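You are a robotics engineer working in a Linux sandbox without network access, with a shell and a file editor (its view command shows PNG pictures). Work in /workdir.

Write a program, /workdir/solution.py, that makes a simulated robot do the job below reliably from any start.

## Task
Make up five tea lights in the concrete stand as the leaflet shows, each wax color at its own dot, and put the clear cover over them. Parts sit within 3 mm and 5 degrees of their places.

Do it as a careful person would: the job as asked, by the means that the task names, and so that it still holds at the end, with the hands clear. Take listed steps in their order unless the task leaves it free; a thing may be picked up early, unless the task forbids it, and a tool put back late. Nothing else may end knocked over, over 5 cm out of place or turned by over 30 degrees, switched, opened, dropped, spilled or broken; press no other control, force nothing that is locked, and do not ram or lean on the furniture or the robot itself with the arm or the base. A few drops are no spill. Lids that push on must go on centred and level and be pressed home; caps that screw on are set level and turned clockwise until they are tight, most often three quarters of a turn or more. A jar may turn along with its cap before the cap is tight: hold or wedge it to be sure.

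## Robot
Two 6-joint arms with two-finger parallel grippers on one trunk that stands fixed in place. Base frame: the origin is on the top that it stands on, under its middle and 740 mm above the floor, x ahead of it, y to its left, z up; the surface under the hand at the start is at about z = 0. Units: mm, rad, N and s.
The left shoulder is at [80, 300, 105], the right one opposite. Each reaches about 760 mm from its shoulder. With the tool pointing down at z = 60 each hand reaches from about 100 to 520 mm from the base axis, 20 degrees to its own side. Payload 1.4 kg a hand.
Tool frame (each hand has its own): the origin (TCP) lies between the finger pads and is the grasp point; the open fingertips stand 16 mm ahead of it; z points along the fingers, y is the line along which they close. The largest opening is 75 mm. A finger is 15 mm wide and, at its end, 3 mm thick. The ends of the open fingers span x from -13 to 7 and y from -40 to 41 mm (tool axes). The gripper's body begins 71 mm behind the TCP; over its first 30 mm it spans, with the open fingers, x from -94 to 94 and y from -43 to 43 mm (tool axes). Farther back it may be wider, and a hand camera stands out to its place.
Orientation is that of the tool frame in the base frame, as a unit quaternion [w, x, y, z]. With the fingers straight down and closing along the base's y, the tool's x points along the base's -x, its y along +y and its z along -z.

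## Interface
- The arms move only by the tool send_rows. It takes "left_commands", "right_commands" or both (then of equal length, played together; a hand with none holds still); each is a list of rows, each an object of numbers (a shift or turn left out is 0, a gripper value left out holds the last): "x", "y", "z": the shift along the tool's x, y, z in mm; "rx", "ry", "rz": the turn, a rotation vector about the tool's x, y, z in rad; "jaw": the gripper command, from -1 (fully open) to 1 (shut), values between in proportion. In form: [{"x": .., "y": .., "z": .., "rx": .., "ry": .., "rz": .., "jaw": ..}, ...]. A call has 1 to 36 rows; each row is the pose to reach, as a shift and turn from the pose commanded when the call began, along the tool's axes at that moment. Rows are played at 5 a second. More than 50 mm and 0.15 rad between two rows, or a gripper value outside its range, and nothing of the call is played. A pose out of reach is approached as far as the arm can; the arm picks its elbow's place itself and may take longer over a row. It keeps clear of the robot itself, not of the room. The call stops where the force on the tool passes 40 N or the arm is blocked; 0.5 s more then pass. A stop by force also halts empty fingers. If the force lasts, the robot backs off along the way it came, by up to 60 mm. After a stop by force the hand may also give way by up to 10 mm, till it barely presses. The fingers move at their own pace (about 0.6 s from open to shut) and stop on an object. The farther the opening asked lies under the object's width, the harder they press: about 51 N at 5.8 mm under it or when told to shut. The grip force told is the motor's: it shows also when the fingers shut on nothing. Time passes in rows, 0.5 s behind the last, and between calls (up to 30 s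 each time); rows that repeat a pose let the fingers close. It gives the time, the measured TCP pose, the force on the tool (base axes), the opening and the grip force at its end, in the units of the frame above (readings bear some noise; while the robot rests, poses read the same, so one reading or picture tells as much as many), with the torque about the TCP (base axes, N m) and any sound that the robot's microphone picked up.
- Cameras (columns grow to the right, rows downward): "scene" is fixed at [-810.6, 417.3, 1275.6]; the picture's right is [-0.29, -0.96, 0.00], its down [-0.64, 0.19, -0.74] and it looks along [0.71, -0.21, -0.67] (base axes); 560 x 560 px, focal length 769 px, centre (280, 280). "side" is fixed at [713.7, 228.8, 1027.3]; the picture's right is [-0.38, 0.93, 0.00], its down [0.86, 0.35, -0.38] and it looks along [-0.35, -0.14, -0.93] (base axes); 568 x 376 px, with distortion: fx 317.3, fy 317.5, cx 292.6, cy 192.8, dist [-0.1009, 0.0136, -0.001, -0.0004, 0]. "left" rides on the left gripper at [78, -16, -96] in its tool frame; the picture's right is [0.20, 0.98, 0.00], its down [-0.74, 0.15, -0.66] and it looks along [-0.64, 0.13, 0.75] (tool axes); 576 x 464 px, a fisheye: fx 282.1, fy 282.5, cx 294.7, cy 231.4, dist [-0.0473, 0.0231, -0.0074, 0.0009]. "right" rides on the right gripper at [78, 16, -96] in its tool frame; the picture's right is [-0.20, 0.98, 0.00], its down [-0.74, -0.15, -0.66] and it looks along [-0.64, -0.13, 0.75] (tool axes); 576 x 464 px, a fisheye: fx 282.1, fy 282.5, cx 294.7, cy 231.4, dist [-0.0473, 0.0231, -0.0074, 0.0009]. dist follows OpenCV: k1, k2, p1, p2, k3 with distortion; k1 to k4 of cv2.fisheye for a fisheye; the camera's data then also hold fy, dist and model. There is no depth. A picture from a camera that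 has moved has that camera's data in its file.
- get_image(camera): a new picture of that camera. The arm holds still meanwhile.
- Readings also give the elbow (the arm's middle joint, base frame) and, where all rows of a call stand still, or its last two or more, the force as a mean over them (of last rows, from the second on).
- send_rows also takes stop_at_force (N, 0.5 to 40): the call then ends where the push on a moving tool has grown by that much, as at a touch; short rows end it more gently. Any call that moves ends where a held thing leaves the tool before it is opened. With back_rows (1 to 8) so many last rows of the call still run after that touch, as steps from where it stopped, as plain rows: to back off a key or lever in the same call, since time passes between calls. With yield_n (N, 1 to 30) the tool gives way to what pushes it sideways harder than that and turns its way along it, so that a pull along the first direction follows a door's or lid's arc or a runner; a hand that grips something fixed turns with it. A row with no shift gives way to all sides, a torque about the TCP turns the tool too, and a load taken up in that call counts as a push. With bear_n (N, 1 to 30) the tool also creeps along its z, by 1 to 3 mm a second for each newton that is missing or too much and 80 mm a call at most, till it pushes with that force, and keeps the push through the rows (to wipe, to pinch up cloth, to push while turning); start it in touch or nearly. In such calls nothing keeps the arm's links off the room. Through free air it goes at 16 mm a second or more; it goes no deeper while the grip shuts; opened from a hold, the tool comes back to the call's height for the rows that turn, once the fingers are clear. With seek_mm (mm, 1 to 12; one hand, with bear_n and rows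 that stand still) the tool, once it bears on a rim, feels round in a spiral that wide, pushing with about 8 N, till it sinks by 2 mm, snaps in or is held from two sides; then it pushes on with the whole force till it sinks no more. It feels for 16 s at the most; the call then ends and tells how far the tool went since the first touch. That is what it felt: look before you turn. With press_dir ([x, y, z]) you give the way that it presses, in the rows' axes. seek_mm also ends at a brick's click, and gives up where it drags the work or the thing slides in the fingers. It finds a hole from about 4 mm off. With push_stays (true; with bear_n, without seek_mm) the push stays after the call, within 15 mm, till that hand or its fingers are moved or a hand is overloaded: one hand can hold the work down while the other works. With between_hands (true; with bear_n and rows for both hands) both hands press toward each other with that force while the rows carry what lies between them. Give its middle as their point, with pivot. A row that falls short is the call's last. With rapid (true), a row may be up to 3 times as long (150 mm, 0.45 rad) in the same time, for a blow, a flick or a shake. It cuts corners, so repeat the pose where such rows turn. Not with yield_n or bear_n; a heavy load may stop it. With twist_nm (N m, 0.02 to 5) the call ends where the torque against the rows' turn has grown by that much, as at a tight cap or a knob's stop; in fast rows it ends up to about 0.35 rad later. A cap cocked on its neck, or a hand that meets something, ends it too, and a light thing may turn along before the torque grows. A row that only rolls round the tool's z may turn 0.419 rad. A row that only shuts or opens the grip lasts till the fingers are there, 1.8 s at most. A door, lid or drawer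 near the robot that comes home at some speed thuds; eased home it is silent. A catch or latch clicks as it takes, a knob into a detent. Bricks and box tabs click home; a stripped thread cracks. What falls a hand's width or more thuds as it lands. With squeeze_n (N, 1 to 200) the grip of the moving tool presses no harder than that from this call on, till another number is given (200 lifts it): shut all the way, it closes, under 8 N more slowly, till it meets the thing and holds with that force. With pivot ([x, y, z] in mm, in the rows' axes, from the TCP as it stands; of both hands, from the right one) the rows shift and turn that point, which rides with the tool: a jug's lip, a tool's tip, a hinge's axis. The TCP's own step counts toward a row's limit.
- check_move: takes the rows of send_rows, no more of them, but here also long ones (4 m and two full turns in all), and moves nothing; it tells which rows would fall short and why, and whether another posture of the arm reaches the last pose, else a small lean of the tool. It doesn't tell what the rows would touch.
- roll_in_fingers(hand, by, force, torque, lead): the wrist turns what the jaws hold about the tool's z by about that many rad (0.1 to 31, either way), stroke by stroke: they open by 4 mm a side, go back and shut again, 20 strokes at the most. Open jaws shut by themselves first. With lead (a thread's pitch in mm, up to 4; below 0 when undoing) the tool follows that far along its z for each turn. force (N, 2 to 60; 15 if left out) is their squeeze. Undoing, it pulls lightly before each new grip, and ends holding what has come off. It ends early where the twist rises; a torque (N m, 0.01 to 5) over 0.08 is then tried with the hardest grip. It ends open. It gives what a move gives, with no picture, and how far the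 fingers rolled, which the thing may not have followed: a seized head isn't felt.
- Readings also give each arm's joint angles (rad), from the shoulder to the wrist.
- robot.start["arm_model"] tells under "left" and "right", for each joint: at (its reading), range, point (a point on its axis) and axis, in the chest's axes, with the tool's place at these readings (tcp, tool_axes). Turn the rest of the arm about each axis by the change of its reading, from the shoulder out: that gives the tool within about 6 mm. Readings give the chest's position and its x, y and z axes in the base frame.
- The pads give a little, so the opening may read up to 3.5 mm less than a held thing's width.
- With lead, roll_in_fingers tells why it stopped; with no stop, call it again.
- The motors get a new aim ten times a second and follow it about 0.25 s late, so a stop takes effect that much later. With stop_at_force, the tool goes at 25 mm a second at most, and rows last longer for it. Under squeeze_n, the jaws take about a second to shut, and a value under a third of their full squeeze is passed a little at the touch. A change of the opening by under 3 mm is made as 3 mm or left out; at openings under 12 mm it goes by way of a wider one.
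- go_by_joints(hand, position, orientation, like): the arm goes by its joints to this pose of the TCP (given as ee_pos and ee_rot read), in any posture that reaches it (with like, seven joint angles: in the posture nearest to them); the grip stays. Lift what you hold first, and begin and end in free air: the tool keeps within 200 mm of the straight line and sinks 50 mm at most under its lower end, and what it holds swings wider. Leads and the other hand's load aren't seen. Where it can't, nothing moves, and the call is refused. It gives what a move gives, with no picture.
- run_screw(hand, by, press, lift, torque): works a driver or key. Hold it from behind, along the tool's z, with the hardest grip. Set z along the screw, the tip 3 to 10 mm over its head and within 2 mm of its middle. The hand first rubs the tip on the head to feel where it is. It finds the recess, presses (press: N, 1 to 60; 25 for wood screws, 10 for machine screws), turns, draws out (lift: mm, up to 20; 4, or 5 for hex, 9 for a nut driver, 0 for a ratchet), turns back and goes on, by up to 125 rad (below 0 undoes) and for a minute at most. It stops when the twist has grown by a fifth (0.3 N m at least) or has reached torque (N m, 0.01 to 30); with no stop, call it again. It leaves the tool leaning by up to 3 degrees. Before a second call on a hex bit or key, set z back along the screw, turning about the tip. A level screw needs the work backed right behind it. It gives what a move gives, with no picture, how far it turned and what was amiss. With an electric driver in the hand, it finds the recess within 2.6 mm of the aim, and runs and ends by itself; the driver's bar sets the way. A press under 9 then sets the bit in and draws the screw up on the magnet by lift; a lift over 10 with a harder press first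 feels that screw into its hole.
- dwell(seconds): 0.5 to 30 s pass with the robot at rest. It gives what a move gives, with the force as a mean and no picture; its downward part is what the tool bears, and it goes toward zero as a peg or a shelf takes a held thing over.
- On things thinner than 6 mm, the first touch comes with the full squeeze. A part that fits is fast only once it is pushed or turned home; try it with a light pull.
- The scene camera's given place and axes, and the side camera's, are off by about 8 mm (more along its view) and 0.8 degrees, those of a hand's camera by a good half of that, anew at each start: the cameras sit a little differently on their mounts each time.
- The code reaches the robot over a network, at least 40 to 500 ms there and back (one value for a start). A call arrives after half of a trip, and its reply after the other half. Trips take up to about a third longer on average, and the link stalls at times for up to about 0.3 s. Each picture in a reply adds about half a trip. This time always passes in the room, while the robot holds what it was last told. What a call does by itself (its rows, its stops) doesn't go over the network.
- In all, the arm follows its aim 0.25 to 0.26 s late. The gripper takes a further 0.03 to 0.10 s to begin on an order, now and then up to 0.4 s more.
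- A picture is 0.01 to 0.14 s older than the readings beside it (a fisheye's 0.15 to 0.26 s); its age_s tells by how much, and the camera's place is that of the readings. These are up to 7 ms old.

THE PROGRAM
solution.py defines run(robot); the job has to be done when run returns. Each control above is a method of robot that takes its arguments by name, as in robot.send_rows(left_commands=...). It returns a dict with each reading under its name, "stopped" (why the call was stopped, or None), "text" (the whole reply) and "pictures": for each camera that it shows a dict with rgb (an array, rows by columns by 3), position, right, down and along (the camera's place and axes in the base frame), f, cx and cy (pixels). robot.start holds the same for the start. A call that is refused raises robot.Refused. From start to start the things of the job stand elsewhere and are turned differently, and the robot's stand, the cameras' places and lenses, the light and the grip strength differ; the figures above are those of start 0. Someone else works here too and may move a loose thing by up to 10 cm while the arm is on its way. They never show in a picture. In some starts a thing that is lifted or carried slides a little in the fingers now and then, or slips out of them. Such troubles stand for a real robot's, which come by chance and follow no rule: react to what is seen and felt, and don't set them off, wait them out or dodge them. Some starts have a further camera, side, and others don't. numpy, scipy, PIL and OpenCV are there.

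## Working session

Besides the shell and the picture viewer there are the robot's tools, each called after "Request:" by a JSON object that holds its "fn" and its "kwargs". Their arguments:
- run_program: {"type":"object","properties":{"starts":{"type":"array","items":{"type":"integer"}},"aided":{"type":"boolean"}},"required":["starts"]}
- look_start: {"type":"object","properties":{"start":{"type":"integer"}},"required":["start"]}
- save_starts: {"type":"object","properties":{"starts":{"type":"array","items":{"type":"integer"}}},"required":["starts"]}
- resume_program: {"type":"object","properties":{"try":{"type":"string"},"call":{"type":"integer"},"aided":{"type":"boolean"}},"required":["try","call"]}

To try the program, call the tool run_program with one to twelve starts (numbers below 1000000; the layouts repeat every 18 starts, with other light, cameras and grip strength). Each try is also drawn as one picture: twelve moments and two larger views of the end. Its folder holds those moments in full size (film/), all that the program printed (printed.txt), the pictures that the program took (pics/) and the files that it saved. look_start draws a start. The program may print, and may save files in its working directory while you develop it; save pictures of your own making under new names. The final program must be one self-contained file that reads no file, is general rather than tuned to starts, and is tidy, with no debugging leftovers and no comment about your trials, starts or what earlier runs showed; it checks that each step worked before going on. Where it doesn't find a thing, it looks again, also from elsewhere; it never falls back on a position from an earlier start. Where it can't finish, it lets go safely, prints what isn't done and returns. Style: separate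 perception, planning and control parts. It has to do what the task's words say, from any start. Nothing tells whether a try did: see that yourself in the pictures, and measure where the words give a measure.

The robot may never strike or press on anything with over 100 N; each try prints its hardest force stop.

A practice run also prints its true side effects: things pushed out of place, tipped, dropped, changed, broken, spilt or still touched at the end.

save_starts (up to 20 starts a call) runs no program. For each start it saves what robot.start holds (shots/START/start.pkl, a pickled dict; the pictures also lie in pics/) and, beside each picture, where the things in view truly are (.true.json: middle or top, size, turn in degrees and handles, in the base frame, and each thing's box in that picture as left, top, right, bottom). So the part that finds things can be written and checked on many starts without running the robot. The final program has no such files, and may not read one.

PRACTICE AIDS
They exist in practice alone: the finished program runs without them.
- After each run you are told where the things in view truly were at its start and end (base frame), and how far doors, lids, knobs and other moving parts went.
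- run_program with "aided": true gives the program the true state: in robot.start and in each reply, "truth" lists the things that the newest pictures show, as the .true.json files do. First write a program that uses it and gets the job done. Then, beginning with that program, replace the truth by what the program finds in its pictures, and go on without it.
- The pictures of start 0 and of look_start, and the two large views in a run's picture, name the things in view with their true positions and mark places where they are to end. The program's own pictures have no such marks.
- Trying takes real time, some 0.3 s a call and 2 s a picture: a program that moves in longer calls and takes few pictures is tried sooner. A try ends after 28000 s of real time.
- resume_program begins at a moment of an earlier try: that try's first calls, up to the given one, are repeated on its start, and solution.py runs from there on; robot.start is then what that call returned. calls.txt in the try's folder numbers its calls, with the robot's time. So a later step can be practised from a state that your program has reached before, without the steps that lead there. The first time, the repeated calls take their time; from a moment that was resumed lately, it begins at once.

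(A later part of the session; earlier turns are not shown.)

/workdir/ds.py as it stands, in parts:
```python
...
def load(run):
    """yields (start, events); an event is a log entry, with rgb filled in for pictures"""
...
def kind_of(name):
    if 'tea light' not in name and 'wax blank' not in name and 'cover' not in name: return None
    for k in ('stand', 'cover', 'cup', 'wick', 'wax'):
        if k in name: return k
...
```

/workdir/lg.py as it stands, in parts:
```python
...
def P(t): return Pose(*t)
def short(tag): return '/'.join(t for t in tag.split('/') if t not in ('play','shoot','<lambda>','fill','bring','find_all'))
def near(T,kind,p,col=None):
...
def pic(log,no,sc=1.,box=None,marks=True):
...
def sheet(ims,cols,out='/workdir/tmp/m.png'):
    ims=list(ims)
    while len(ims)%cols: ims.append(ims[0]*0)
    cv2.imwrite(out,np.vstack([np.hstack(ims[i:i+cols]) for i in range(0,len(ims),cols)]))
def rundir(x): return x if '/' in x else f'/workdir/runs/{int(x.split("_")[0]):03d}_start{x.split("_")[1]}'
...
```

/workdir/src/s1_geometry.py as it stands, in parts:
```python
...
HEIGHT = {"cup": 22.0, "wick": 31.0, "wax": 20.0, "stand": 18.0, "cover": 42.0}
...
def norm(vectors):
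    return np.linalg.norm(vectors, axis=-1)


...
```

Request:
{"fn": "run_program", "kwargs": {"starts": [0,3,11,12], "aided": true}}

```text
start 0: the program ran to its end; ended at 2149 s after 997 calls; force stops 0; side effects: none; picture: runs/014_start0/film.png
truly, at the start (base frame, mm): concrete tea light stand middle [416.0, -29.0, 9.0], turned -176.0 degrees; tea light cup middle [484.0, 194.0, 11.0], turned 19.0 degrees; tea light cup middle [533.0, 105.0, 11.0], turned 51.0 degrees; tea light cup middle [781.0, -65.0, 11.0], turned 97.0 degrees; tea light cup middle [633.0, 84.0, 11.0], turned 179.0 degrees; tea light cup middle [679.0, -112.0, 11.0], turned 9.0 degrees; tea light wick middle [657.0, -168.0, 16.0], turned 82.0 degrees; tea light wick middle [561.0, 50.0, 16.0], turned -109.0 degrees; tea light wick middle [446.0, -216.0, 16.0], turned 177.0 degrees; tea light wick middle [297.0, 192.0, 16.0], turned -134.0 degrees; tea light wick middle [252.0, 81.0, 16.0], turned 179.0 degrees; pink wax blank middle [393.0, 169.0, 10.0], turned 161.0 degrees; yellow wax blank middle [18.0, -115.0, 10.0], turned -44.0 degrees; green wax blank middle [349.0, 57.0, 10.0], turned -177.0 degrees; blue wax blank middle [437.0, 92.0, 10.0], turned 167.0 degrees; purple wax blank middle [183.0, 36.0, 10.0], turned 155.0 degrees
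truly, at the end (base frame, mm): concrete tea light stand middle [408.0, -4.0, 9.0], turned -164.0 degrees; tea light cup middle [362.0, -17.0, 21.0], turned -130.0 degrees; tea light cup middle [316.0, -30.0, 21.0], turned -132.0 degrees; tea light cup middle [867.0, -30.0, 11.0], turned 98.0 degrees; tea light cup middle [408.0, -4.0, 21.0], turned -124.0 degrees; tea light cup middle [454.0, 9.0, 21.0], turned 168.0 degrees; tea light wick middle [657.0, -168.0, 16.0], turned 82.0 degrees; tea light wick middle [561.0, 50.0, 16.0], turned -109.0 degrees; tea light wick middle [446.0, -216.0, 16.0], turned 177.0 degrees; tea light wick middle [297.0, 192.0, 16.0], turned -134.0 degrees; tea light wick middle [252.0, 81.0, 16.0], turned 179.0 degrees; pink wax blank middle [393.0, 169.0, 10.0], turned 161.0 degrees; yellow wax blank middle [18.0, -115.0, 10.0], turned -44.0 degrees; green wax blank middle [349.0, 57.0, 10.0], turned -177.0 degrees; blue wax blank middle [437.0, 92.0, 10.0], turned 167.0 degrees; purple wax blank middle [183.0, 36.0, 10.0], turned 155.0 degrees
#126 the cup isn't seen where it was
#173 the stand isn't seen where it was
#206 the cup isn't seen where it was
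#428 the cup isn't seen where it was
#549 the next cup or its place isn't found
#647 the next cup or its place isn't found
#746 the next cup or its place isn't found
#844 the next cup or its place isn't found
#894 the cup isn't seen where it was
#968 the cup isn't seen where it was
#994 the cup isn't seen where it was
#994 Not done: the cup stage; parts per pocket: [1, 1, 1, 1, 0]
#997 [997 calls 1567s cpu 158s 354MB vm]

start 3: the program ran to its end; ended at 648 s after 405 calls; force stops 0; side effects: none; picture: runs/014_start3/film.png
truly, at the start (base frame, mm): concrete tea light stand middle [303.0, 215.0, 9.0], turned -87.0 degrees; tea light cup middle [176.0, 373.0, 11.0], turned 171.0 degrees; tea light cup middle [249.0, 660.0, 11.0], turned 48.0 degrees; tea light cup middle [432.0, 590.0, 11.0], turned 119.0 degrees; tea light cup middle [200.0, 79.0, 11.0], turned 174.0 degrees; tea light cup middle [322.0, 436.0, 11.0], turned -116.0 degrees; tea light wick middle [145.0, 92.0, 16.0], turned -35.0 degrees; tea light wick middle [403.0, 164.0, 16.0], turned 4.0 degrees; tea light wick middle [367.0, 30.0, 16.0], turned 141.0 degrees; tea light wick middle [214.0, 32.0, 16.0], turned 56.0 degrees; tea light wick middle [178.0, 305.0, 16.0], turned 143.0 degrees; pink wax blank middle [514.0, -8.0, 10.0], turned -80.0 degrees; yellow wax blank middle [462.0, -215.0, 10.0], turned -107.0 degrees; green wax blank middle [271.0, 39.0, 10.0], turned -77.0 degrees; blue wax blank middle [162.0, -23.0, 10.0], turned -72.0 degrees; purple wax blank middle [522.0, 214.0, 10.0], turned -91.0 degrees
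truly, at the end (base frame, mm): concrete tea light stand middle [302.0, 215.0, 9.0], turned -87.0 degrees; tea light cup middle [306.0, 167.0, 21.0], turned 89.0 degrees; tea light cup middle [297.0, 311.0, 21.0], turned -75.0 degrees; tea light cup middle [300.0, 264.0, 21.0], turned -34.0 degrees; tea light cup middle [308.0, 120.0, 21.0], turned -174.0 degrees; tea light cup middle [303.0, 216.0, 21.0], turned -164.0 degrees; tea light wick middle [300.0, 263.0, 28.0], turned 15.0 degrees; tea light wick middle [297.0, 311.0, 28.0], turned 116.0 degrees; pink wax blank middle [296.0, 310.0, 23.0], turned 4.0 degrees; yellow wax blank middle [300.0, 264.0, 23.0], turned -35.0 degrees; green wax blank middle [303.0, 216.0, 23.0], turned -65.0 degrees; blue wax blank middle [306.0, 167.0, 23.0], turned -36.0 degrees; purple wax blank middle [307.0, 120.0, 23.0], turned -7.0 degrees; clear dust cover middle [303.0, 216.0, 29.0], turned 93.0 degrees
#125 unverified cup 3
#146 unverified cup 4
#405 [405 calls 602s cpu 44s 284MB vm]

start 11: the program ran to its end; ended at 677 s after 345 calls; force stops 0; side effects: none; picture: runs/014_start11/film.png
truly, at the start (base frame, mm): concrete tea light stand middle [397.0, -58.0, 9.0], turned -179.0 degrees; tea light cup middle [338.0, 21.0, 11.0], turned 87.0 degrees; tea light cup middle [447.0, 76.0, 11.0], turned -70.0 degrees; tea light cup middle [759.0, 96.0, 11.0], turned -120.0 degrees; tea light cup middle [766.0, -20.0, 11.0], turned -137.0 degrees; tea light cup middle [613.0, -63.0, 11.0], turned 24.0 degrees; tea light wick middle [693.0, -103.0, 16.0], turned 142.0 degrees; tea light wick middle [271.0, 57.0, 16.0], turned -169.0 degrees; tea light wick middle [675.0, 51.0, 16.0],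 turned 22.0 degrees; tea light wick middle [217.0, -163.0, 16.0], turned 51.0 degrees; pink wax blank middle [182.0, -7.0, 10.0], turned 27.0 degrees; yellow wax blank middle [265.0, 188.0, 10.0], turned -31.0 degrees; green wax blank middle [158.0, -72.0, 10.0], turned -18.0 degrees; blue wax blank middle [594.0, 56.0, 10.0], turned 98.0 degrees; purple wax blank middle [76.0, -70.0, 10.0], turned 62.0 degrees; clear dust cover middle [400.0, -145.0, 21.0], turned 178.0 degrees
truly, at the end (base frame, mm): concrete tea light stand middle [397.0, -58.0, 9.0], turned -179.0 degrees; tea light cup middle [301.0, -60.0, 21.0], turned -161.0 degrees; tea light cup middle [407.0, 155.0, 11.0], turned -105.0 degrees; tea light cup middle [397.0, -57.0, 21.0], turned -170.0 degrees; tea light cup middle [777.0, -21.0, 11.0], turned -153.0 degrees; tea light cup middle [349.0, -59.0, 21.0], turned 99.0 degrees; tea light wick middle [693.0, -103.0, 16.0], turned 142.0 degrees; tea light wick middle [271.0, 57.0, 16.0], turned -169.0 degrees; tea light wick middle [675.0, 51.0, 16.0], turned 22.0 degrees; tea light wick middle [217.0, -163.0, 16.0], turned 51.0 degrees; tea light wick middle [209.0, -89.0, 16.0], turned 7.0 degrees; pink wax blank middle [182.0, -7.0, 10.0], turned 27.0 degrees; yellow wax blank middle [265.0, 188.0, 10.0], turned -31.0 degrees; green wax blank middle [158.0, -72.0, 10.0], turned -18.0 degrees; blue wax blank middle [594.0, 56.0, 10.0], turned 98.0 degrees; purple wax blank middle [76.0, -70.0, 10.0], turned 62.0 degrees
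#99 the cup isn't seen where it was
#152 the stand isn't seen where it was
#167 the stand isn't seen where it was
#189 the stand isn't seen where it was
#204 the stand isn't seen where it was
#285 the cup isn't seen where it was
#325 the fingers didn't close on the cup
#335 the right hand met something on its way down
#337 the right arm was stopped on its way (it fell short)
#339 the right arm was stopped on its way (it fell short)
#342 the cup isn't seen where it was
#342 Not done: the cup stage; parts per pocket: [1, 1, 1, 0, 0]
#345 [345 calls 581s cpu 64s 238MB vm]

start 12: the program ran to its end; ended at 828 s after 456 calls; force stops 0; side effects: none; picture: runs/014_start12/film.png
truly, at the start (base frame, mm): concrete tea light stand middle [347.0, 231.0, 9.0], turned -123.0 degrees; tea light cup middle [397.0, 137.0, 11.0], turned -40.0 degrees; tea light cup middle [496.0, 520.0, 11.0], turned -84.0 degrees; tea light cup middle [236.0, 308.0, 11.0], turned -10.0 degrees; tea light cup middle [273.0, 376.0, 11.0], turned 175.0 degrees; tea light cup middle [385.0, 501.0, 11.0], turned 85.0 degrees; tea light wick middle [616.0, 317.0, 16.0], turned 106.0 degrees; tea light wick middle [521.0, 311.0, 16.0], turned -12.0 degrees; tea light wick middle [186.0, 128.0, 16.0], turned 104.0 degrees; tea light wick middle [327.0, 88.0, 16.0], turned -91.0 degrees; tea light wick middle [89.0, 175.0, 16.0], turned 155.0 degrees; pink wax blank middle [229.0, 91.0, 10.0], turned 100.0 degrees; yellow wax blank middle [301.0, -41.0, 10.0], turned 15.0 degrees; green wax blank middle [184.0, 221.0, 10.0], turned -121.0 degrees; blue wax blank middle [136.0, 258.0, 10.0], turned -131.0 degrees; purple wax blank middle [195.0, -41.0, 10.0], turned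 -30.0 degrees
truly, at the end (base frame, mm): concrete tea light stand middle [347.0, 231.0, 9.0], turned -123.0 degrees; tea light cup middle [294.0, 152.0, 21.0], turned -54.0 degrees; tea light cup middle [401.0, 312.0, 21.0], turned 111.0 degrees; tea light cup middle [321.0, 192.0, 21.0], turned -47.0 degrees; tea light cup middle [347.0, 232.0, 21.0], turned 147.0 degrees; tea light cup middle [374.0, 272.0, 21.0], turned 34.0 degrees; tea light wick middle [401.0, 311.0, 28.0], turned 104.0 degrees; tea light wick middle [320.0, 192.0, 28.0], turned -132.0 degrees; tea light wick middle [294.0, 152.0, 28.0], turned -115.0 degrees; pink wax blank middle [400.0, 311.0, 23.0], turned -105.0 degrees; yellow wax blank middle [374.0, 272.0, 23.0], turned 135.0 degrees; green wax blank middle [346.0, 232.0, 23.0], turned -97.0 degrees; blue wax blank middle [320.0, 192.0, 23.0], turned 132.0 degrees; purple wax blank middle [295.0, 151.0, 23.0], turned -54.0 degrees; clear dust cover middle [348.0, 232.0, 29.0], turned 56.0 degrees; leaflet middle [561.0, -31.0, 133.0], turned -135.0 degrees
#97 the cup isn't seen where it was
#412 the cover isn't seen where it was
#456 [456 calls 737s cpu 53s 241MB vm]
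```

View /workdir/runs/014_start3/film.png

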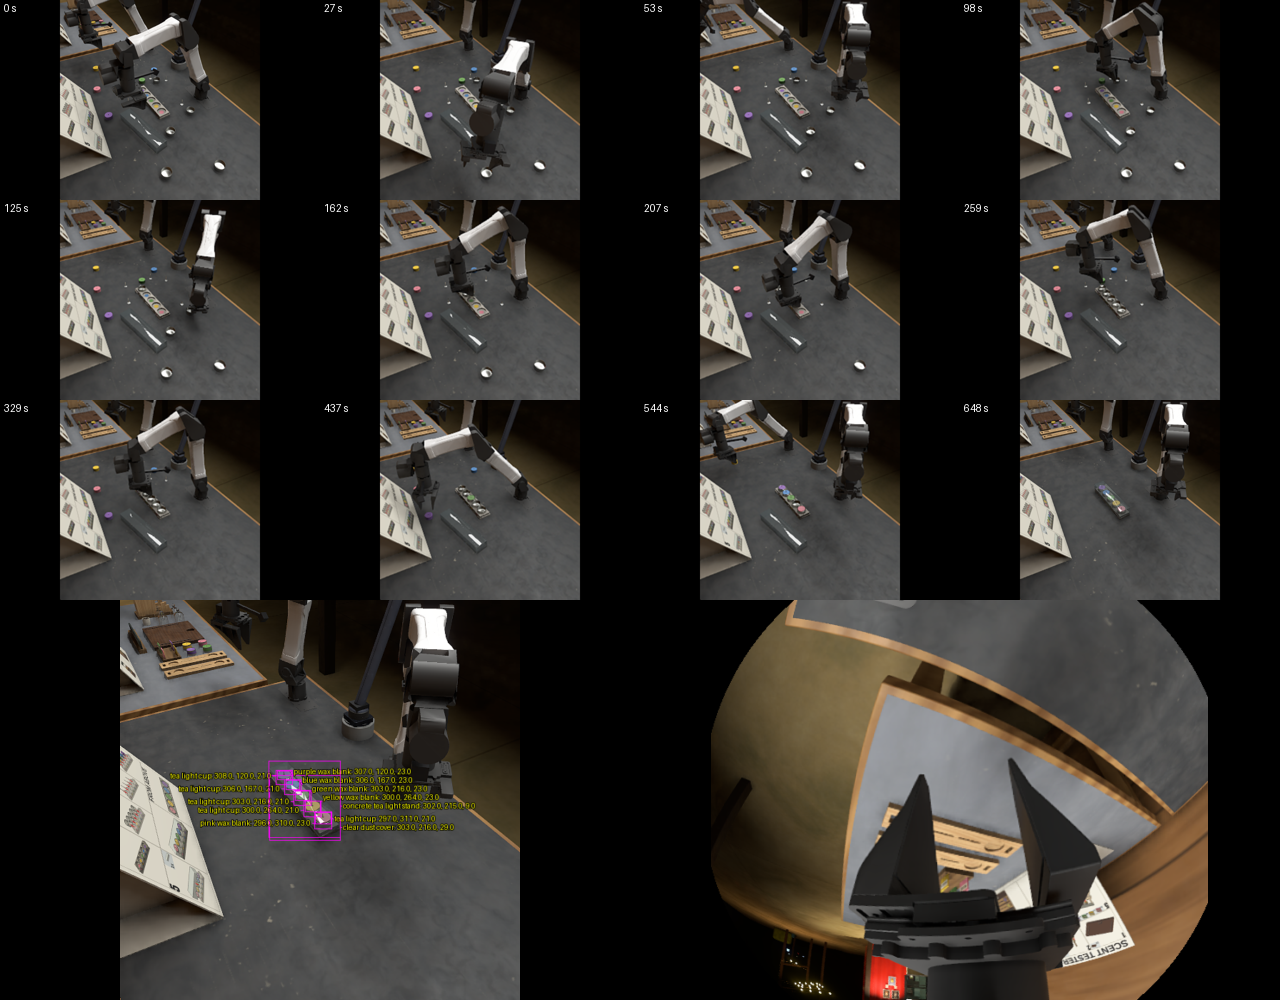

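```bash
cd /workdir && python3 lg.py 14_3 380 405 | cut -c1-170; python3 lg.py 14_12 438 456 | cut -c1-170
```

```text
380 l stage/advance/fetch/pick_cover/go/travel/move 5 [-83.5 -41.9  12.1] tcp [427.8 374.2  67.8] p3 op 75.0 g 0.0 F [0.3, 1.1, 0.5] 
381 l stage/advance/fetch/pick_cover/glide/move 13 [-0.3  0.3  6. ] tcp [428.9 369.5  62.9] p3 op 75.0 g 0.1 F [0.7, -0.2, -0.4] 
382    PIC stage/advance/fetch/pick_cover/look
383 l stage/advance/fetch/pick_cover/glide/move 13 [-2.1  1.3 24.9] tcp [429.3 369.5  37.1] p3 op 75.0 g 0.1 F [0.4, 0.6, -0.4] 
384    PIC stage/advance/fetch/pick_cover/look
385 l stage/advance/fetch/pick_cover/grasp/grip 6 [0. 0. 0.] tcp [429.3 370.   37.6] p3 op 57.6 g 17.2 F [0.6, -0.1, 0.1] 
386 l stage/advance/fetch/pick_cover/take_up/withdraw/travel/move 6 [  3.5  -2.5 -53.1] tcp [428.4 369.8  85.5] p3 op 57.6 g 17.6 F [0.4, 0.4, -1.4] 
387    PIC stage/advance/fetch/pick_cover/take_up/look
388 l stage/advance/deliver/put_cover/go/travel/move 11 [-117.5 -148.9    0.2] tcp [309.7 217.1  89. ] p3 op 57.6 g 17.5 F [-3.1, 1.5, -1.3] 
389    PIC stage/advance/deliver/put_cover/sight/look
390 l stage/advance/deliver/put_cover/line_up/glide/move 13 [0.6 0.7 4.2] tcp [308.3 216.7  84.4] p3 op 57.6 g 17.0 F [-0.8, 0.0, -0.7] 
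391    PIC stage/advance/deliver/put_cover/line_up/sight/look
392 l stage/advance/deliver/put_cover/line_up/glide/move 13 [ 0.1 -3.9 22.2] tcp [302.6 219.5  63.2] p5 op 57.6 g 17.0 F [-1.5, 1.1, -0.5] 
393    PIC stage/advance/deliver/put_cover/line_up/sight/look
394 l stage/advance/deliver/put_cover/line_up/glide/move 13 [-0.2  0.4 -0.6] tcp [302.9 218.6  63.2] p5 op 57.6 g 17.5 F [-0.5, 0.3, -0.8] 
395    PIC stage/advance/deliver/put_cover/line_up/sight/look
396 l stage/advance/deliver/put_cover/glide/move 13 [-1.2 -0.2 12.9] tcp [304.7 217.2  50.7] p5 op 57.6 g 17.7 F [-1.6, 0.8, -1.1] 
397    PIC stage/advance/deliver/put_cover/look
398 l stage/advance/deliver/put_cover/glide/move 13 [-3.3  3.3  0.8] tcp [306.7 215.1  49.2] p5 op 57.6 g 16.7 F [1.2, -0.1, 0.2] 
399    PIC stage/advance/deliver/put_cover/look
400 l stage/advance/deliver/put_cover/glide/move 13 [-0.8  2.   4.2] tcp [309.1 216.3  46.1] p3 op 57.6 g 17.9 F [2.5, -0.7, 0.7] 
401    PIC stage/advance/deliver/put_cover/look
402 l stage/advance/deliver/put_cover/release/grip 2 [0. 0. 0.] tcp [309.2 216.2  45.5] p3 op 71.7 g 0.0 F [1.6, -0.7, 1.1] 
403 l stage/advance/deliver/put_cover/withdraw/travel/move 3 [  1.7  -0.8 -23.9] tcp [309.2 216.3  67.1] p3 op 71.7 g 0.0 F [-0.2, 0.2, -0.6] 
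404    PIC stage/advance/deliver/put_cover/look
405 l park/go/travel/move 19 [ 239.7 -115.3  -76.9] tcp [185.4 455.6 169.3] p7 op 71.7 g 0.1 F [-0.9, -0.6, -1.1] 
438    PIC stage/advance/fetch/pick_cover/take_up/look
439 l stage/advance/deliver/put_cover/go/travel/move 10 [ 23.3 174.   -7.8] tcp [329.7 226.8  88.9] p3 op 57.7 g 16.1 F [-2.3, -1.2, -0.9] 
440    PIC stage/advance/deliver/put_cover/sight/look
441 l stage/advance/deliver/put_cover/line_up/glide/move 13 [-0.7  0.1  4.6] tcp [329.6 228.3  83.5] p3 op 57.7 g 16.7 F [1.4, 0.9, -0.6] 
442    PIC stage/advance/deliver/put_cover/line_up/sight/look
443 l stage/advance/deliver/put_cover/line_up/glide/move 13 [ 1.3  0.  -1.1] tcp [328.1 227.6  84.2] p3 op 57.7 g 16.2 F [1.7, 0.1, -0.7] 
444    PIC stage/advance/deliver/put_cover/line_up/sight/look
445 l stage/advance/deliver/put_cover/line_up/glide/move 13 [-2.9  4.6 22.9] tcp [326.1 231.7  61.2] p5 op 57.7 g 17.1 F [1.5, 0.2, -0.5] 
446    PIC stage/advance/deliver/put_cover/line_up/sight/look
447 l stage/advance/deliver/put_cover/glide/move 13 [-0.6  0.6 12.6] tcp [327.  229.8  50.3] p5 op 57.7 g 16.0 F [1.5, -0.6, 0.6] 
448    PIC stage/advance/deliver/put_cover/look
449 l stage/advance/deliver/put_cover/glide/move 13 [ 2.8 -3.8  1.7] tcp [326.8 228.4  48.9] p5 op 57.7 g 16.2 F [3.0, -1.3, 0.4] 
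450    PIC stage/advance/deliver/put_cover/look
451 l stage/advance/deliver/put_cover/glide/move 13 [-0.1 -2.2  4.6] tcp [329.1 226.4  45.5] p3 op 57.7 g 15.8 F [0.8, 0.2, 0.9] 
452    PIC stage/advance/deliver/put_cover/look
453 l stage/advance/deliver/put_cover/release/grip 2 [0. 0. 0.] tcp [329.1 226.   45. ] p3 op 71.7 g 0.0 F [3.3, -0.5, -0.1] 
454 l stage/advance/deliver/put_cover/withdraw/travel/move 3 [  0.4   0.1 -25.3] tcp [329.6 225.7  67.7] p3 op 71.7 g 0.0 F [0.2, 0.1, -0.5] 
455    PIC stage/advance/deliver/put_cover/look
456 l park/go/travel/move 19 [ -86.2  262.3 -105.4] tcp [185.4 454.6 168.9] p7 op 71.7 g 0.0 F [2.1, -0.6, 2.1] 
```

```bash
cd /workdir && python3 - <<'E'
def sub(f,a,b,n=1):
    s=open(f).read(); assert s.count(a)>=1,(f,a); open(f,'w').write(s.replace(a,b) if n==0 else s.replace(a,b,n))
sub('lg.py',"if t not in ('play','shoot','<lambda>','fill','bring','find_all'))","if t not in ('play','shoot','<lambda>','fill','bring','find_all','stage','advance','fetch','deliver','move','travel','look'))")
E
cat >> lg.py <<'E'
def moves(run):
    """true moves of things between the pictures that show them"""
    s,log=load(run); known=[]
    for no,r in [(0,s)]+[(e['no'],e['reply']) for e in log]:
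        for t in r.get('truth',[]):
            k=kind_of(t['name']); c=np.array(t['centre'])
            if not k: continue
            if not any(n==t['name'] and norm(c-p)<2.5 for n,p in known):
                known.append((t['name'],c))
                if c[2]<HEIGHT[k]/2+1.5 and no: yield no,t
E
python3 - <<'E'
import sys; sys.path.insert(0,'/workdir')
from lg import *
for r in ('14_0','14_11','14_12'):
    print(r,[(no,kind_of(t['name']),t['centre'][:2]) for no,t in moves(rundir(r))])
E
python3 lg.py 14_0 120 128 | cut -c1-150;  python3 lg.py 14_0 418 429 | cut -c1-150; python3 lg.py 14_0 888 894 | cut -c1-150
```

```text
14_0 [(32, 'cover', [339.0, -129.0]), (153, 'stand', [408.0, -4.0]), (156, 'cup', [177.0, -54.0]), (204, 'cup', [835.0, -43.0]), (205, 'cup', [838.0, -42.0]), (206, 'cup', [867.0, -30.0])]
14_11 [(3, 'wick', [209.0, -89.0]), (173, 'cup', [406.0, 106.0]), (210, 'cup', [407.0, 155.0]), (232, 'cup', [135.0, 75.0]), (264, 'cup', [756.0, 96.0]), (279, 'cup', [181.0, 54.0]), (325, 'cup', [775.0, -22.0])]
14_12 [(95, 'cup', [295.0, 315.0])]
120 r pick/approach/go 17 [-403.4  137.1  145. ] tcp [ 656.2 -132.6   57.9] p48 op 16.5 g 0.1 F [-3.9, -1.6, 0.0] 
121    PIC pick/approach/sight
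122 r pick/approach/line_up/glide 13 [ 8.4  1.1 21. ] tcp [ 668.1 -127.2   38. ] p48 op 16.5 g 0.1 F [1.4, 0.4, 0.3] 
123    PIC pick/approach/line_up/sight
124 r pick/approach/line_up/glide 13 [ 6.3  1.2 14.7] tcp [ 674.9 -125.8   19.8] p48 op 16.5 g 0.1 F [4.2, 1.3, 0.4] 
125    PIC pick/approach/line_up/sight
126    PIC pick/approach/line_up/sight
127 r recover/grip 2 [0. 0. 0.] tcp [ 674.9 -125.8   19.8] p48 op 16.5 g 0.1 F [3.6, 1.8, 0.1] 
128 r recover/withdraw 5 [-15.1  -1.8 -38.2] tcp [ 659.1 -130.    55.5] p48 op 16.5 g 0.1 F [3.5, 0.9, -0.1] 
418    PIC find/survey
419 r find/survey/go 11 [-0.3  2.  -0.1] tcp [ 111.2 -139.3  105.4] p14 op 75.0 g 0.0 F [-0.7, -0.3, -1.1] 
420    PIC find/survey
421 r find/survey/go 12 [ 3.5 35.6  1.8] tcp [  78.7 -129.8  107.4] p14 op 75.0 g 0.1 F [1.3, 0.3, -0.2] 
422    PIC find/survey
423 r find/survey/go 3 [31.7 10.3 -0.1] tcp [  42.7 -131.5  107.8] p14 op 75.0 g 0.1 F [0.0, -1.5, -0.6] 
424    PIC find/survey
425 r hand/park/go 23 [-102.7 -243.3   -1. ] tcp [ 259.7 -289.7  163.8] p6 op 75.0 g 0.0 F [-0.2, -0.3, -1.9] 
426 l pick/approach/go 30 [ 362.5 -360.2   46.2] tcp [253.3 -25.4  67.8] p15 op 17.1 g 0.1 F [-0.3, -0.4, 0.0] 
427    PIC pick/approach/sight
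428    PIC pick/approach/sight
429 l find/survey/go 21 [ 49.   66.2 -74.3] tcp [165.  -24.2 124. ] p5 op 74.8 g 0.0 F [0.7, -1.6, -0.1] 
888    PIC find/survey
889 r find/survey/go 3 [31.8 10.3 -0.1] tcp [  41.9 -132.   107.4] p14 op 75.0 g 0.2 F [-0.6, 0.3, -1.1] 
890    PIC find/survey
891 r hand/park/go 23 [-101.7 -243.6   -0.9] tcp [ 260.  -290.   167.3] p6 op 75.0 g 0.1 F [-1.4, 0.2, -0.2] 
892 l pick/approach/go 30 [ 363.  -361.4   45.1] tcp [256.1 -24.   67. ] p15 op 16.8 g 0.1 F [-0.1, 0.7, -0.3] 
893    PIC pick/approach/sight
894    PIC pick/approach/sight
```

```bash
cd /workdir && python3 lg.py 14_0 196 208 | cut -c1-150; python3 - <<'E'
import sys; sys.path.insert(0,'/workdir')
from lg import *
s,log=load(rundir('14_0'))
for n in (119,125,198,204,428): print(n,[(x[:2].round(),round(h,1),m) for k,c,x,h,m in log[n-1]['after']['things'] if k=='cup'])
s2,log2=load(rundir('14_11'))
sheet([pic(log,n,1.25,(60,30,540,330)) for n in (123,125,203,205,427)]+[pic(log2,n,1.25,(60,30,540,330)) for n in (98,151,166,188)],3)
E
```

```text
196 l put_in/line_up/glide 13 [0.6 0.  0.6] tcp [391.4  14.6  51.5] p3 op 3.4 g 10.0 F [8.4, -5.6, 1.4] 
197    PIC put_in/line_up/sight
198 l put_in/line_up/glide 13 [-1.2  0.5  9.9] tcp [391.7  14.5  43.7] p3 op 3.1 g 9.4 F [2.6, -1.7, 1.0] 
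199    PIC put_in/line_up/sight
200 l put_in/release/grip 2 [0. 0. 0.] tcp [392.   15.4  44.5] p3 op 13.2 g 0.0 F [-2.4, 2.0, -0.6] 
201 l put_in/withdraw 3 [  1.   -1.9 -26.8] tcp [393.4  14.2  72.2] p3 op 13.2 g 0.0 F [10.0, -6.7, 2.7] 
202    PIC put_in
203 l hand/park/go 27 [ -93.9  484.3 -136.2] tcp [187.1 456.4 168.7] p7 op 13.2 g 0.0 F [1.4, 0.2, 1.2] 
204 r pick/approach/go 20 [-484.2  177.2  146.3] tcp [733.1 -83.8  61.9] p62 op 17.1 g 0.0 F [-4.3, -0.7, 0.0] 
205    PIC pick/approach/sight
206    PIC pick/approach/sight
207 r recover/grip 2 [0. 0. 0.] tcp [733.2 -83.8  62. ] p62 op 17.1 g 0.0 F [-4.3, -0.7, 0.4] 
208 r find/survey/hand/park/go 20 [ -50.4  156.2 -512.4] tcp [ 258.  -291.4  171.2] p7 op 17.1 g 0.1 F [1.7, 0.3, 0.7] 
119 [(array([ 677., -105.]), np.float64(3.1), 0), (array([779., -57.]), np.float64(1.8), 0), (array([448., 275.]), np.float64(28.2), 0)]
125 [(array([ 677., -105.]), np.float64(6.2), 0), (array([779., -57.]), np.float64(1.8), 0), (array([448., 275.]), np.float64(28.2), 0)]
198 [(array([779., -54.]), np.float64(3.7), 0), (array([174., -50.]), np.float64(20.7), 0)]
204 [(array([779., -54.]), np.float64(3.7), 0), (array([174., -50.]), np.float64(20.7), 0)]
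428 [(array([276., -30.]), np.float64(0.3), 2)]Traceback (most recent call last):
  File "<stdin>", line 6, in <module>
  File "/workdir/lg.py", line 24, in pic
    h,v,B=view_of(log,no); im=cv2.resize(v.raw[...,::-1],None,fx=sc,fy=sc,interpolation=cv2.INTER_CUBIC); eye=v.camera.pose.p
          ~~~~~~~^^^^^^^^
  File "/workdir/lg.py", line 21, in view_of
    e=log[no-1]; (h,p),=e['reply']['pictures'].items(); B=e['after'] if after else prior(log,no)
                 ^^^^^^
ValueError: not enough values to unpack (expected 1, got 0)
```

View /workdir/tmp/m.png

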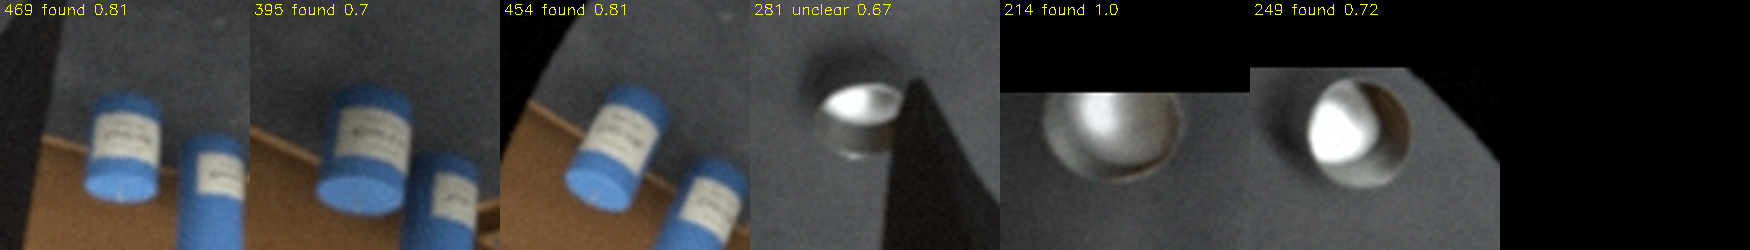

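```bash
cd /workdir && python3 - <<'E'
import sys; sys.path.insert(0,'/workdir')
from lg import *
s,log=load(rundir('14_0'))
s2,log2=load(rundir('14_11'))
sheet([pic(log,n,1.25,(60,30,540,330)) for n in (123,125,205,427)]+[pic(log2,n,1.25,(60,30,540,330)) for n in (98,151,166,188,284)],3)
E
```

```text
(no output)
```

View /workdir/tmp/m.png

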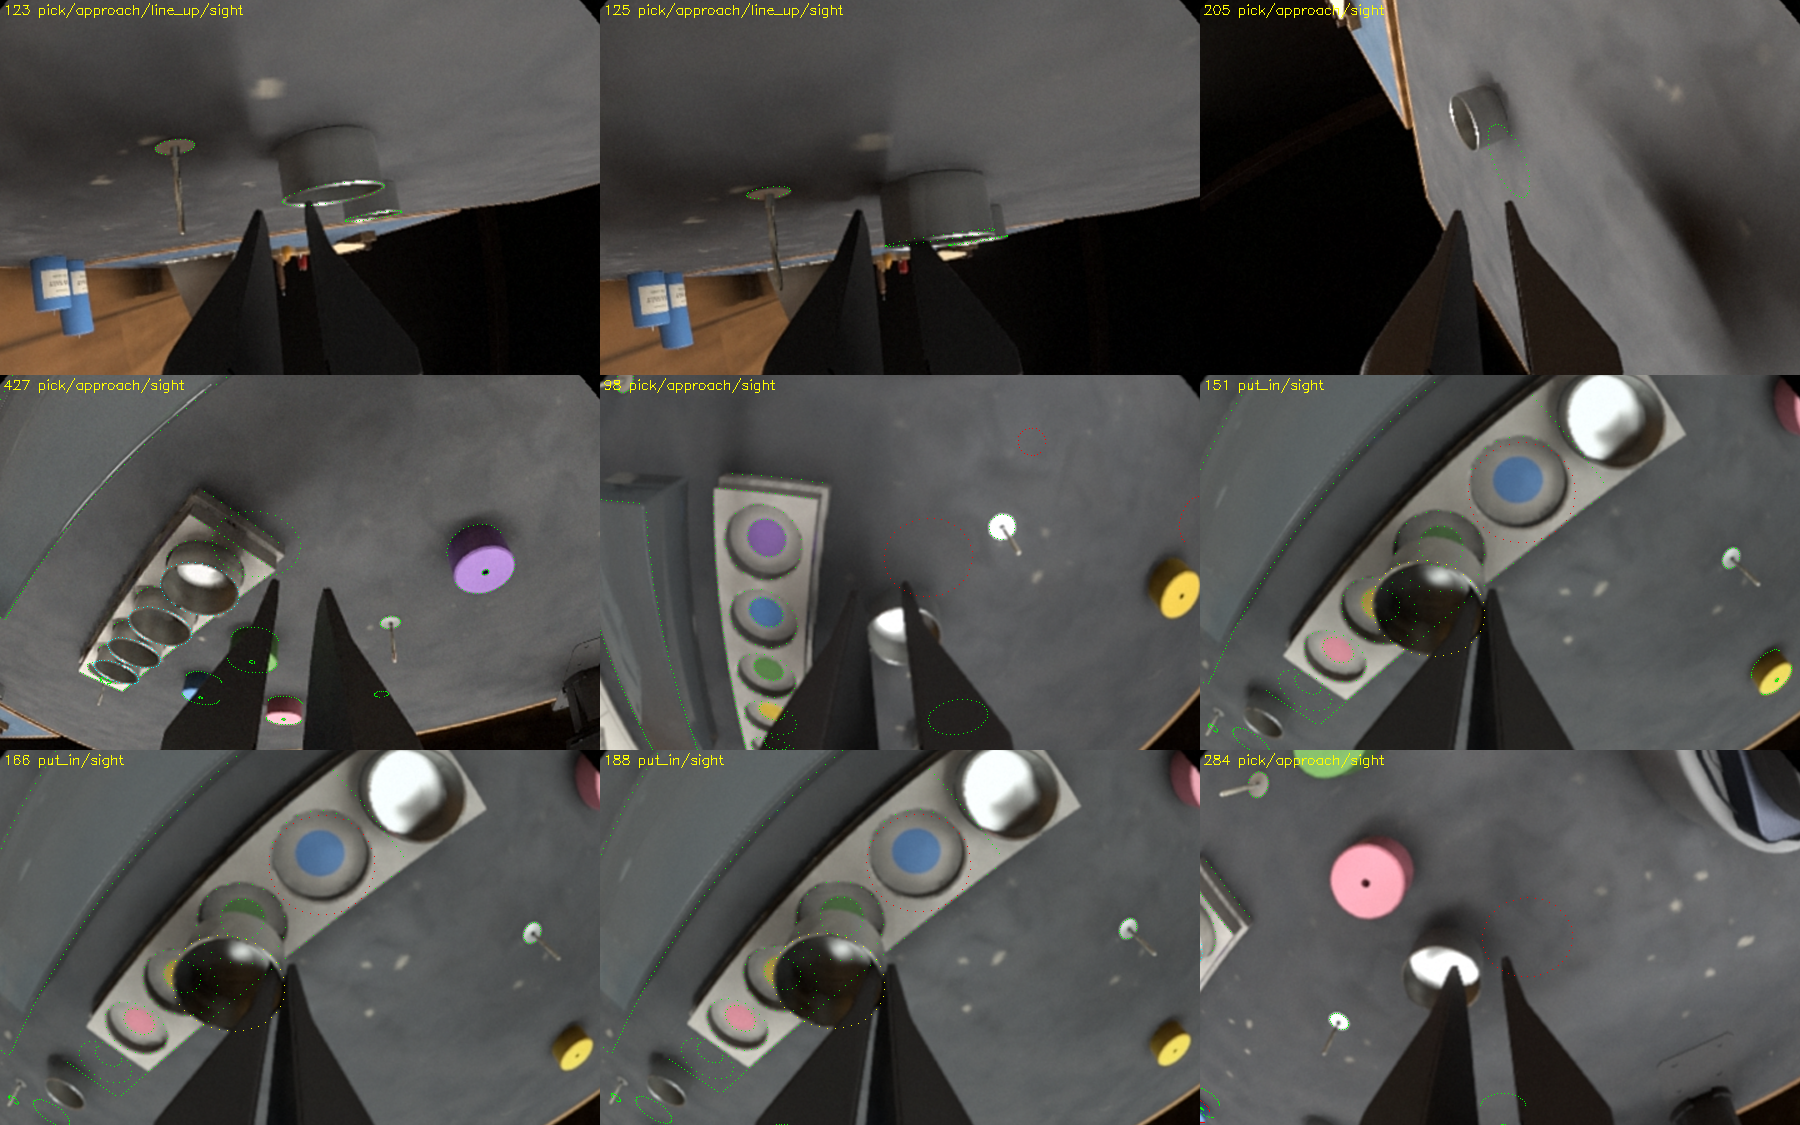

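```bash
cd /workdir && python3 - <<'E'
import sys; sys.path.insert(0,'/workdir')
from lg import *
s,log=load(rundir('14_11')); last=None
for e in log[:210]:
    if 'after' not in e: continue
    T=e['after']['things']; st=[(x,m) for k,c,x,h,m in T if k=='stand']
    key=(tuple(np.round(st[0][0][:2]/6)) if st else None, st and st[0][1]>=2, len(T))
    if key!=last: print(e['no'],short(e['tag']),st and (st[0][0].round(2),st[0][1]),len(T))
    last=key
for n in (47,96,110): print(n,[(k,*x[:2].round().astype(int).tolist(),round(float(h)),m) for k,c,x,h,m in log[n-1]['after']['things']])
E
```

```text
1 find/survey/hand/park/go [] 0
46 find/survey (array([410.08, -63.65,   0.01]), 0) 15
71 find/survey (array([410.07, -63.26,   0.01]), 0) 16
96 find/survey (array([410.08, -63.17,   0.01]), 0) 17
109 find/survey (array([410.24, -62.77,   0.01]), 0) 15
111 pick/approach/sight (array([410.24, -62.78,   0.01]), 0) 16
117 pick/sight (array([410.23, -62.74,   0.01]), 0) 15
121 put_in/sight (array([410.24, -62.71,   0.01]), 0) 18
137 find/survey (array([410.24, -62.65,   0.01]), 0) 14
147 pick/sight (array([410.36, -62.57,   0.01]), 0) 13
151 put_in/sight (array([410.36, -62.55,   0.01]), 0) 14
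152 put_in/sight (array([410.36, -62.54,   0.01]), 2) 14
163 find/survey (array([410.49, -62.47,   0.01]), 0) 12
166 put_in/sight (array([410.49, -62.47,   0.01]), 0) 13
167 put_in/sight (array([410.49, -62.46,   0.01]), 2) 13
171 set_down/put_down (array([410.5 , -62.46,   0.01]), 0) 13
174 set_down/put_down/release/grip (array([410.5 , -62.46,   0.01]), 0) 14
184 pick/sight (array([410.58, -62.31,   0.01]), 0) 13
189 put_in/sight (array([410.57, -62.31,   0.01]), 2) 13
200 find/survey (array([410.59, -62.4 ,   0.01]), 0) 13
203 put_in/sight (array([410.59, -62.4 ,   0.01]), 0) 14
204 put_in/sight (array([410.59, -62.38,   0.01]), 2) 14
208 set_down/put_down (array([410.58, -62.38,   0.01]), 0) 14
47 [('stand', 410, -64, 11, 0), ('wax', 233, 184, 10, 0), ('wax', 561, 47, 6, 0), ('wax', 89, -72, 5, 0), ('wax', 196, -10, 5, 0), ('wax', 171, -75, 7, 0), ('wick', 238, 52, 4, 0), ('cup', 304, 16, 2, 1), ('wick', 229, -167, 8, 0), ('cup', 577, -71, 1, 1), ('cup', 415, 69, 3, 0), ('wick', 707, -114, 3, 0), ('wick', 286, 52, 2, 0), ('wick', 222, -93, 1, 0), ('cover', 412, -150, 1, 0)]
96 [('stand', 410, -63, 15, 0), ('wax', 233, 184, 13, 0), ('wax', 561, 48, 6, 0), ('wax', 90, -71, 9, 0), ('wax', 196, -10, 8, 0), ('wax', 171, -75, 14, 0), ('wick', 238, 53, 6, 0), ('cup', 304, 17, 3, 0), ('wick', 229, -166, 15, 0), ('cup', 415, 69, 3, 0), ('wick', 707, -113, 6, 0), ('wick', 286, 53, 3, 0), ('wick', 222, -92, 6, 0), ('cover', 412, -150, 3, 0), ('cup', 726, 87, 1, 0), ('cup', 626, -71, 3, 0), ('cup', 780, -32, 1, 0)]
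110 [('stand', 410, -63, 19, 0), ('wax', 281, 185, 2, 0), ('wax', 561, 48, 7, 0), ('wick', 238, 53, 9, 2), ('cup', 353, 18, 1, 0), ('wick', 229, -166, 17, 0), ('cup', 415, 69, 4, 0), ('wick', 707, -113, 6, 0), ('wick', 286, 53, 8, 0), ('wick', 175, -92, 1, 0), ('cover', 412, -149, 4, 0), ('cup', 726, 87, 1, 0), ('cup', 626, -71, 3, 0), ('cup', 780, -31, 1, 0), ('wick', 181, -167, 2, 0)]
```

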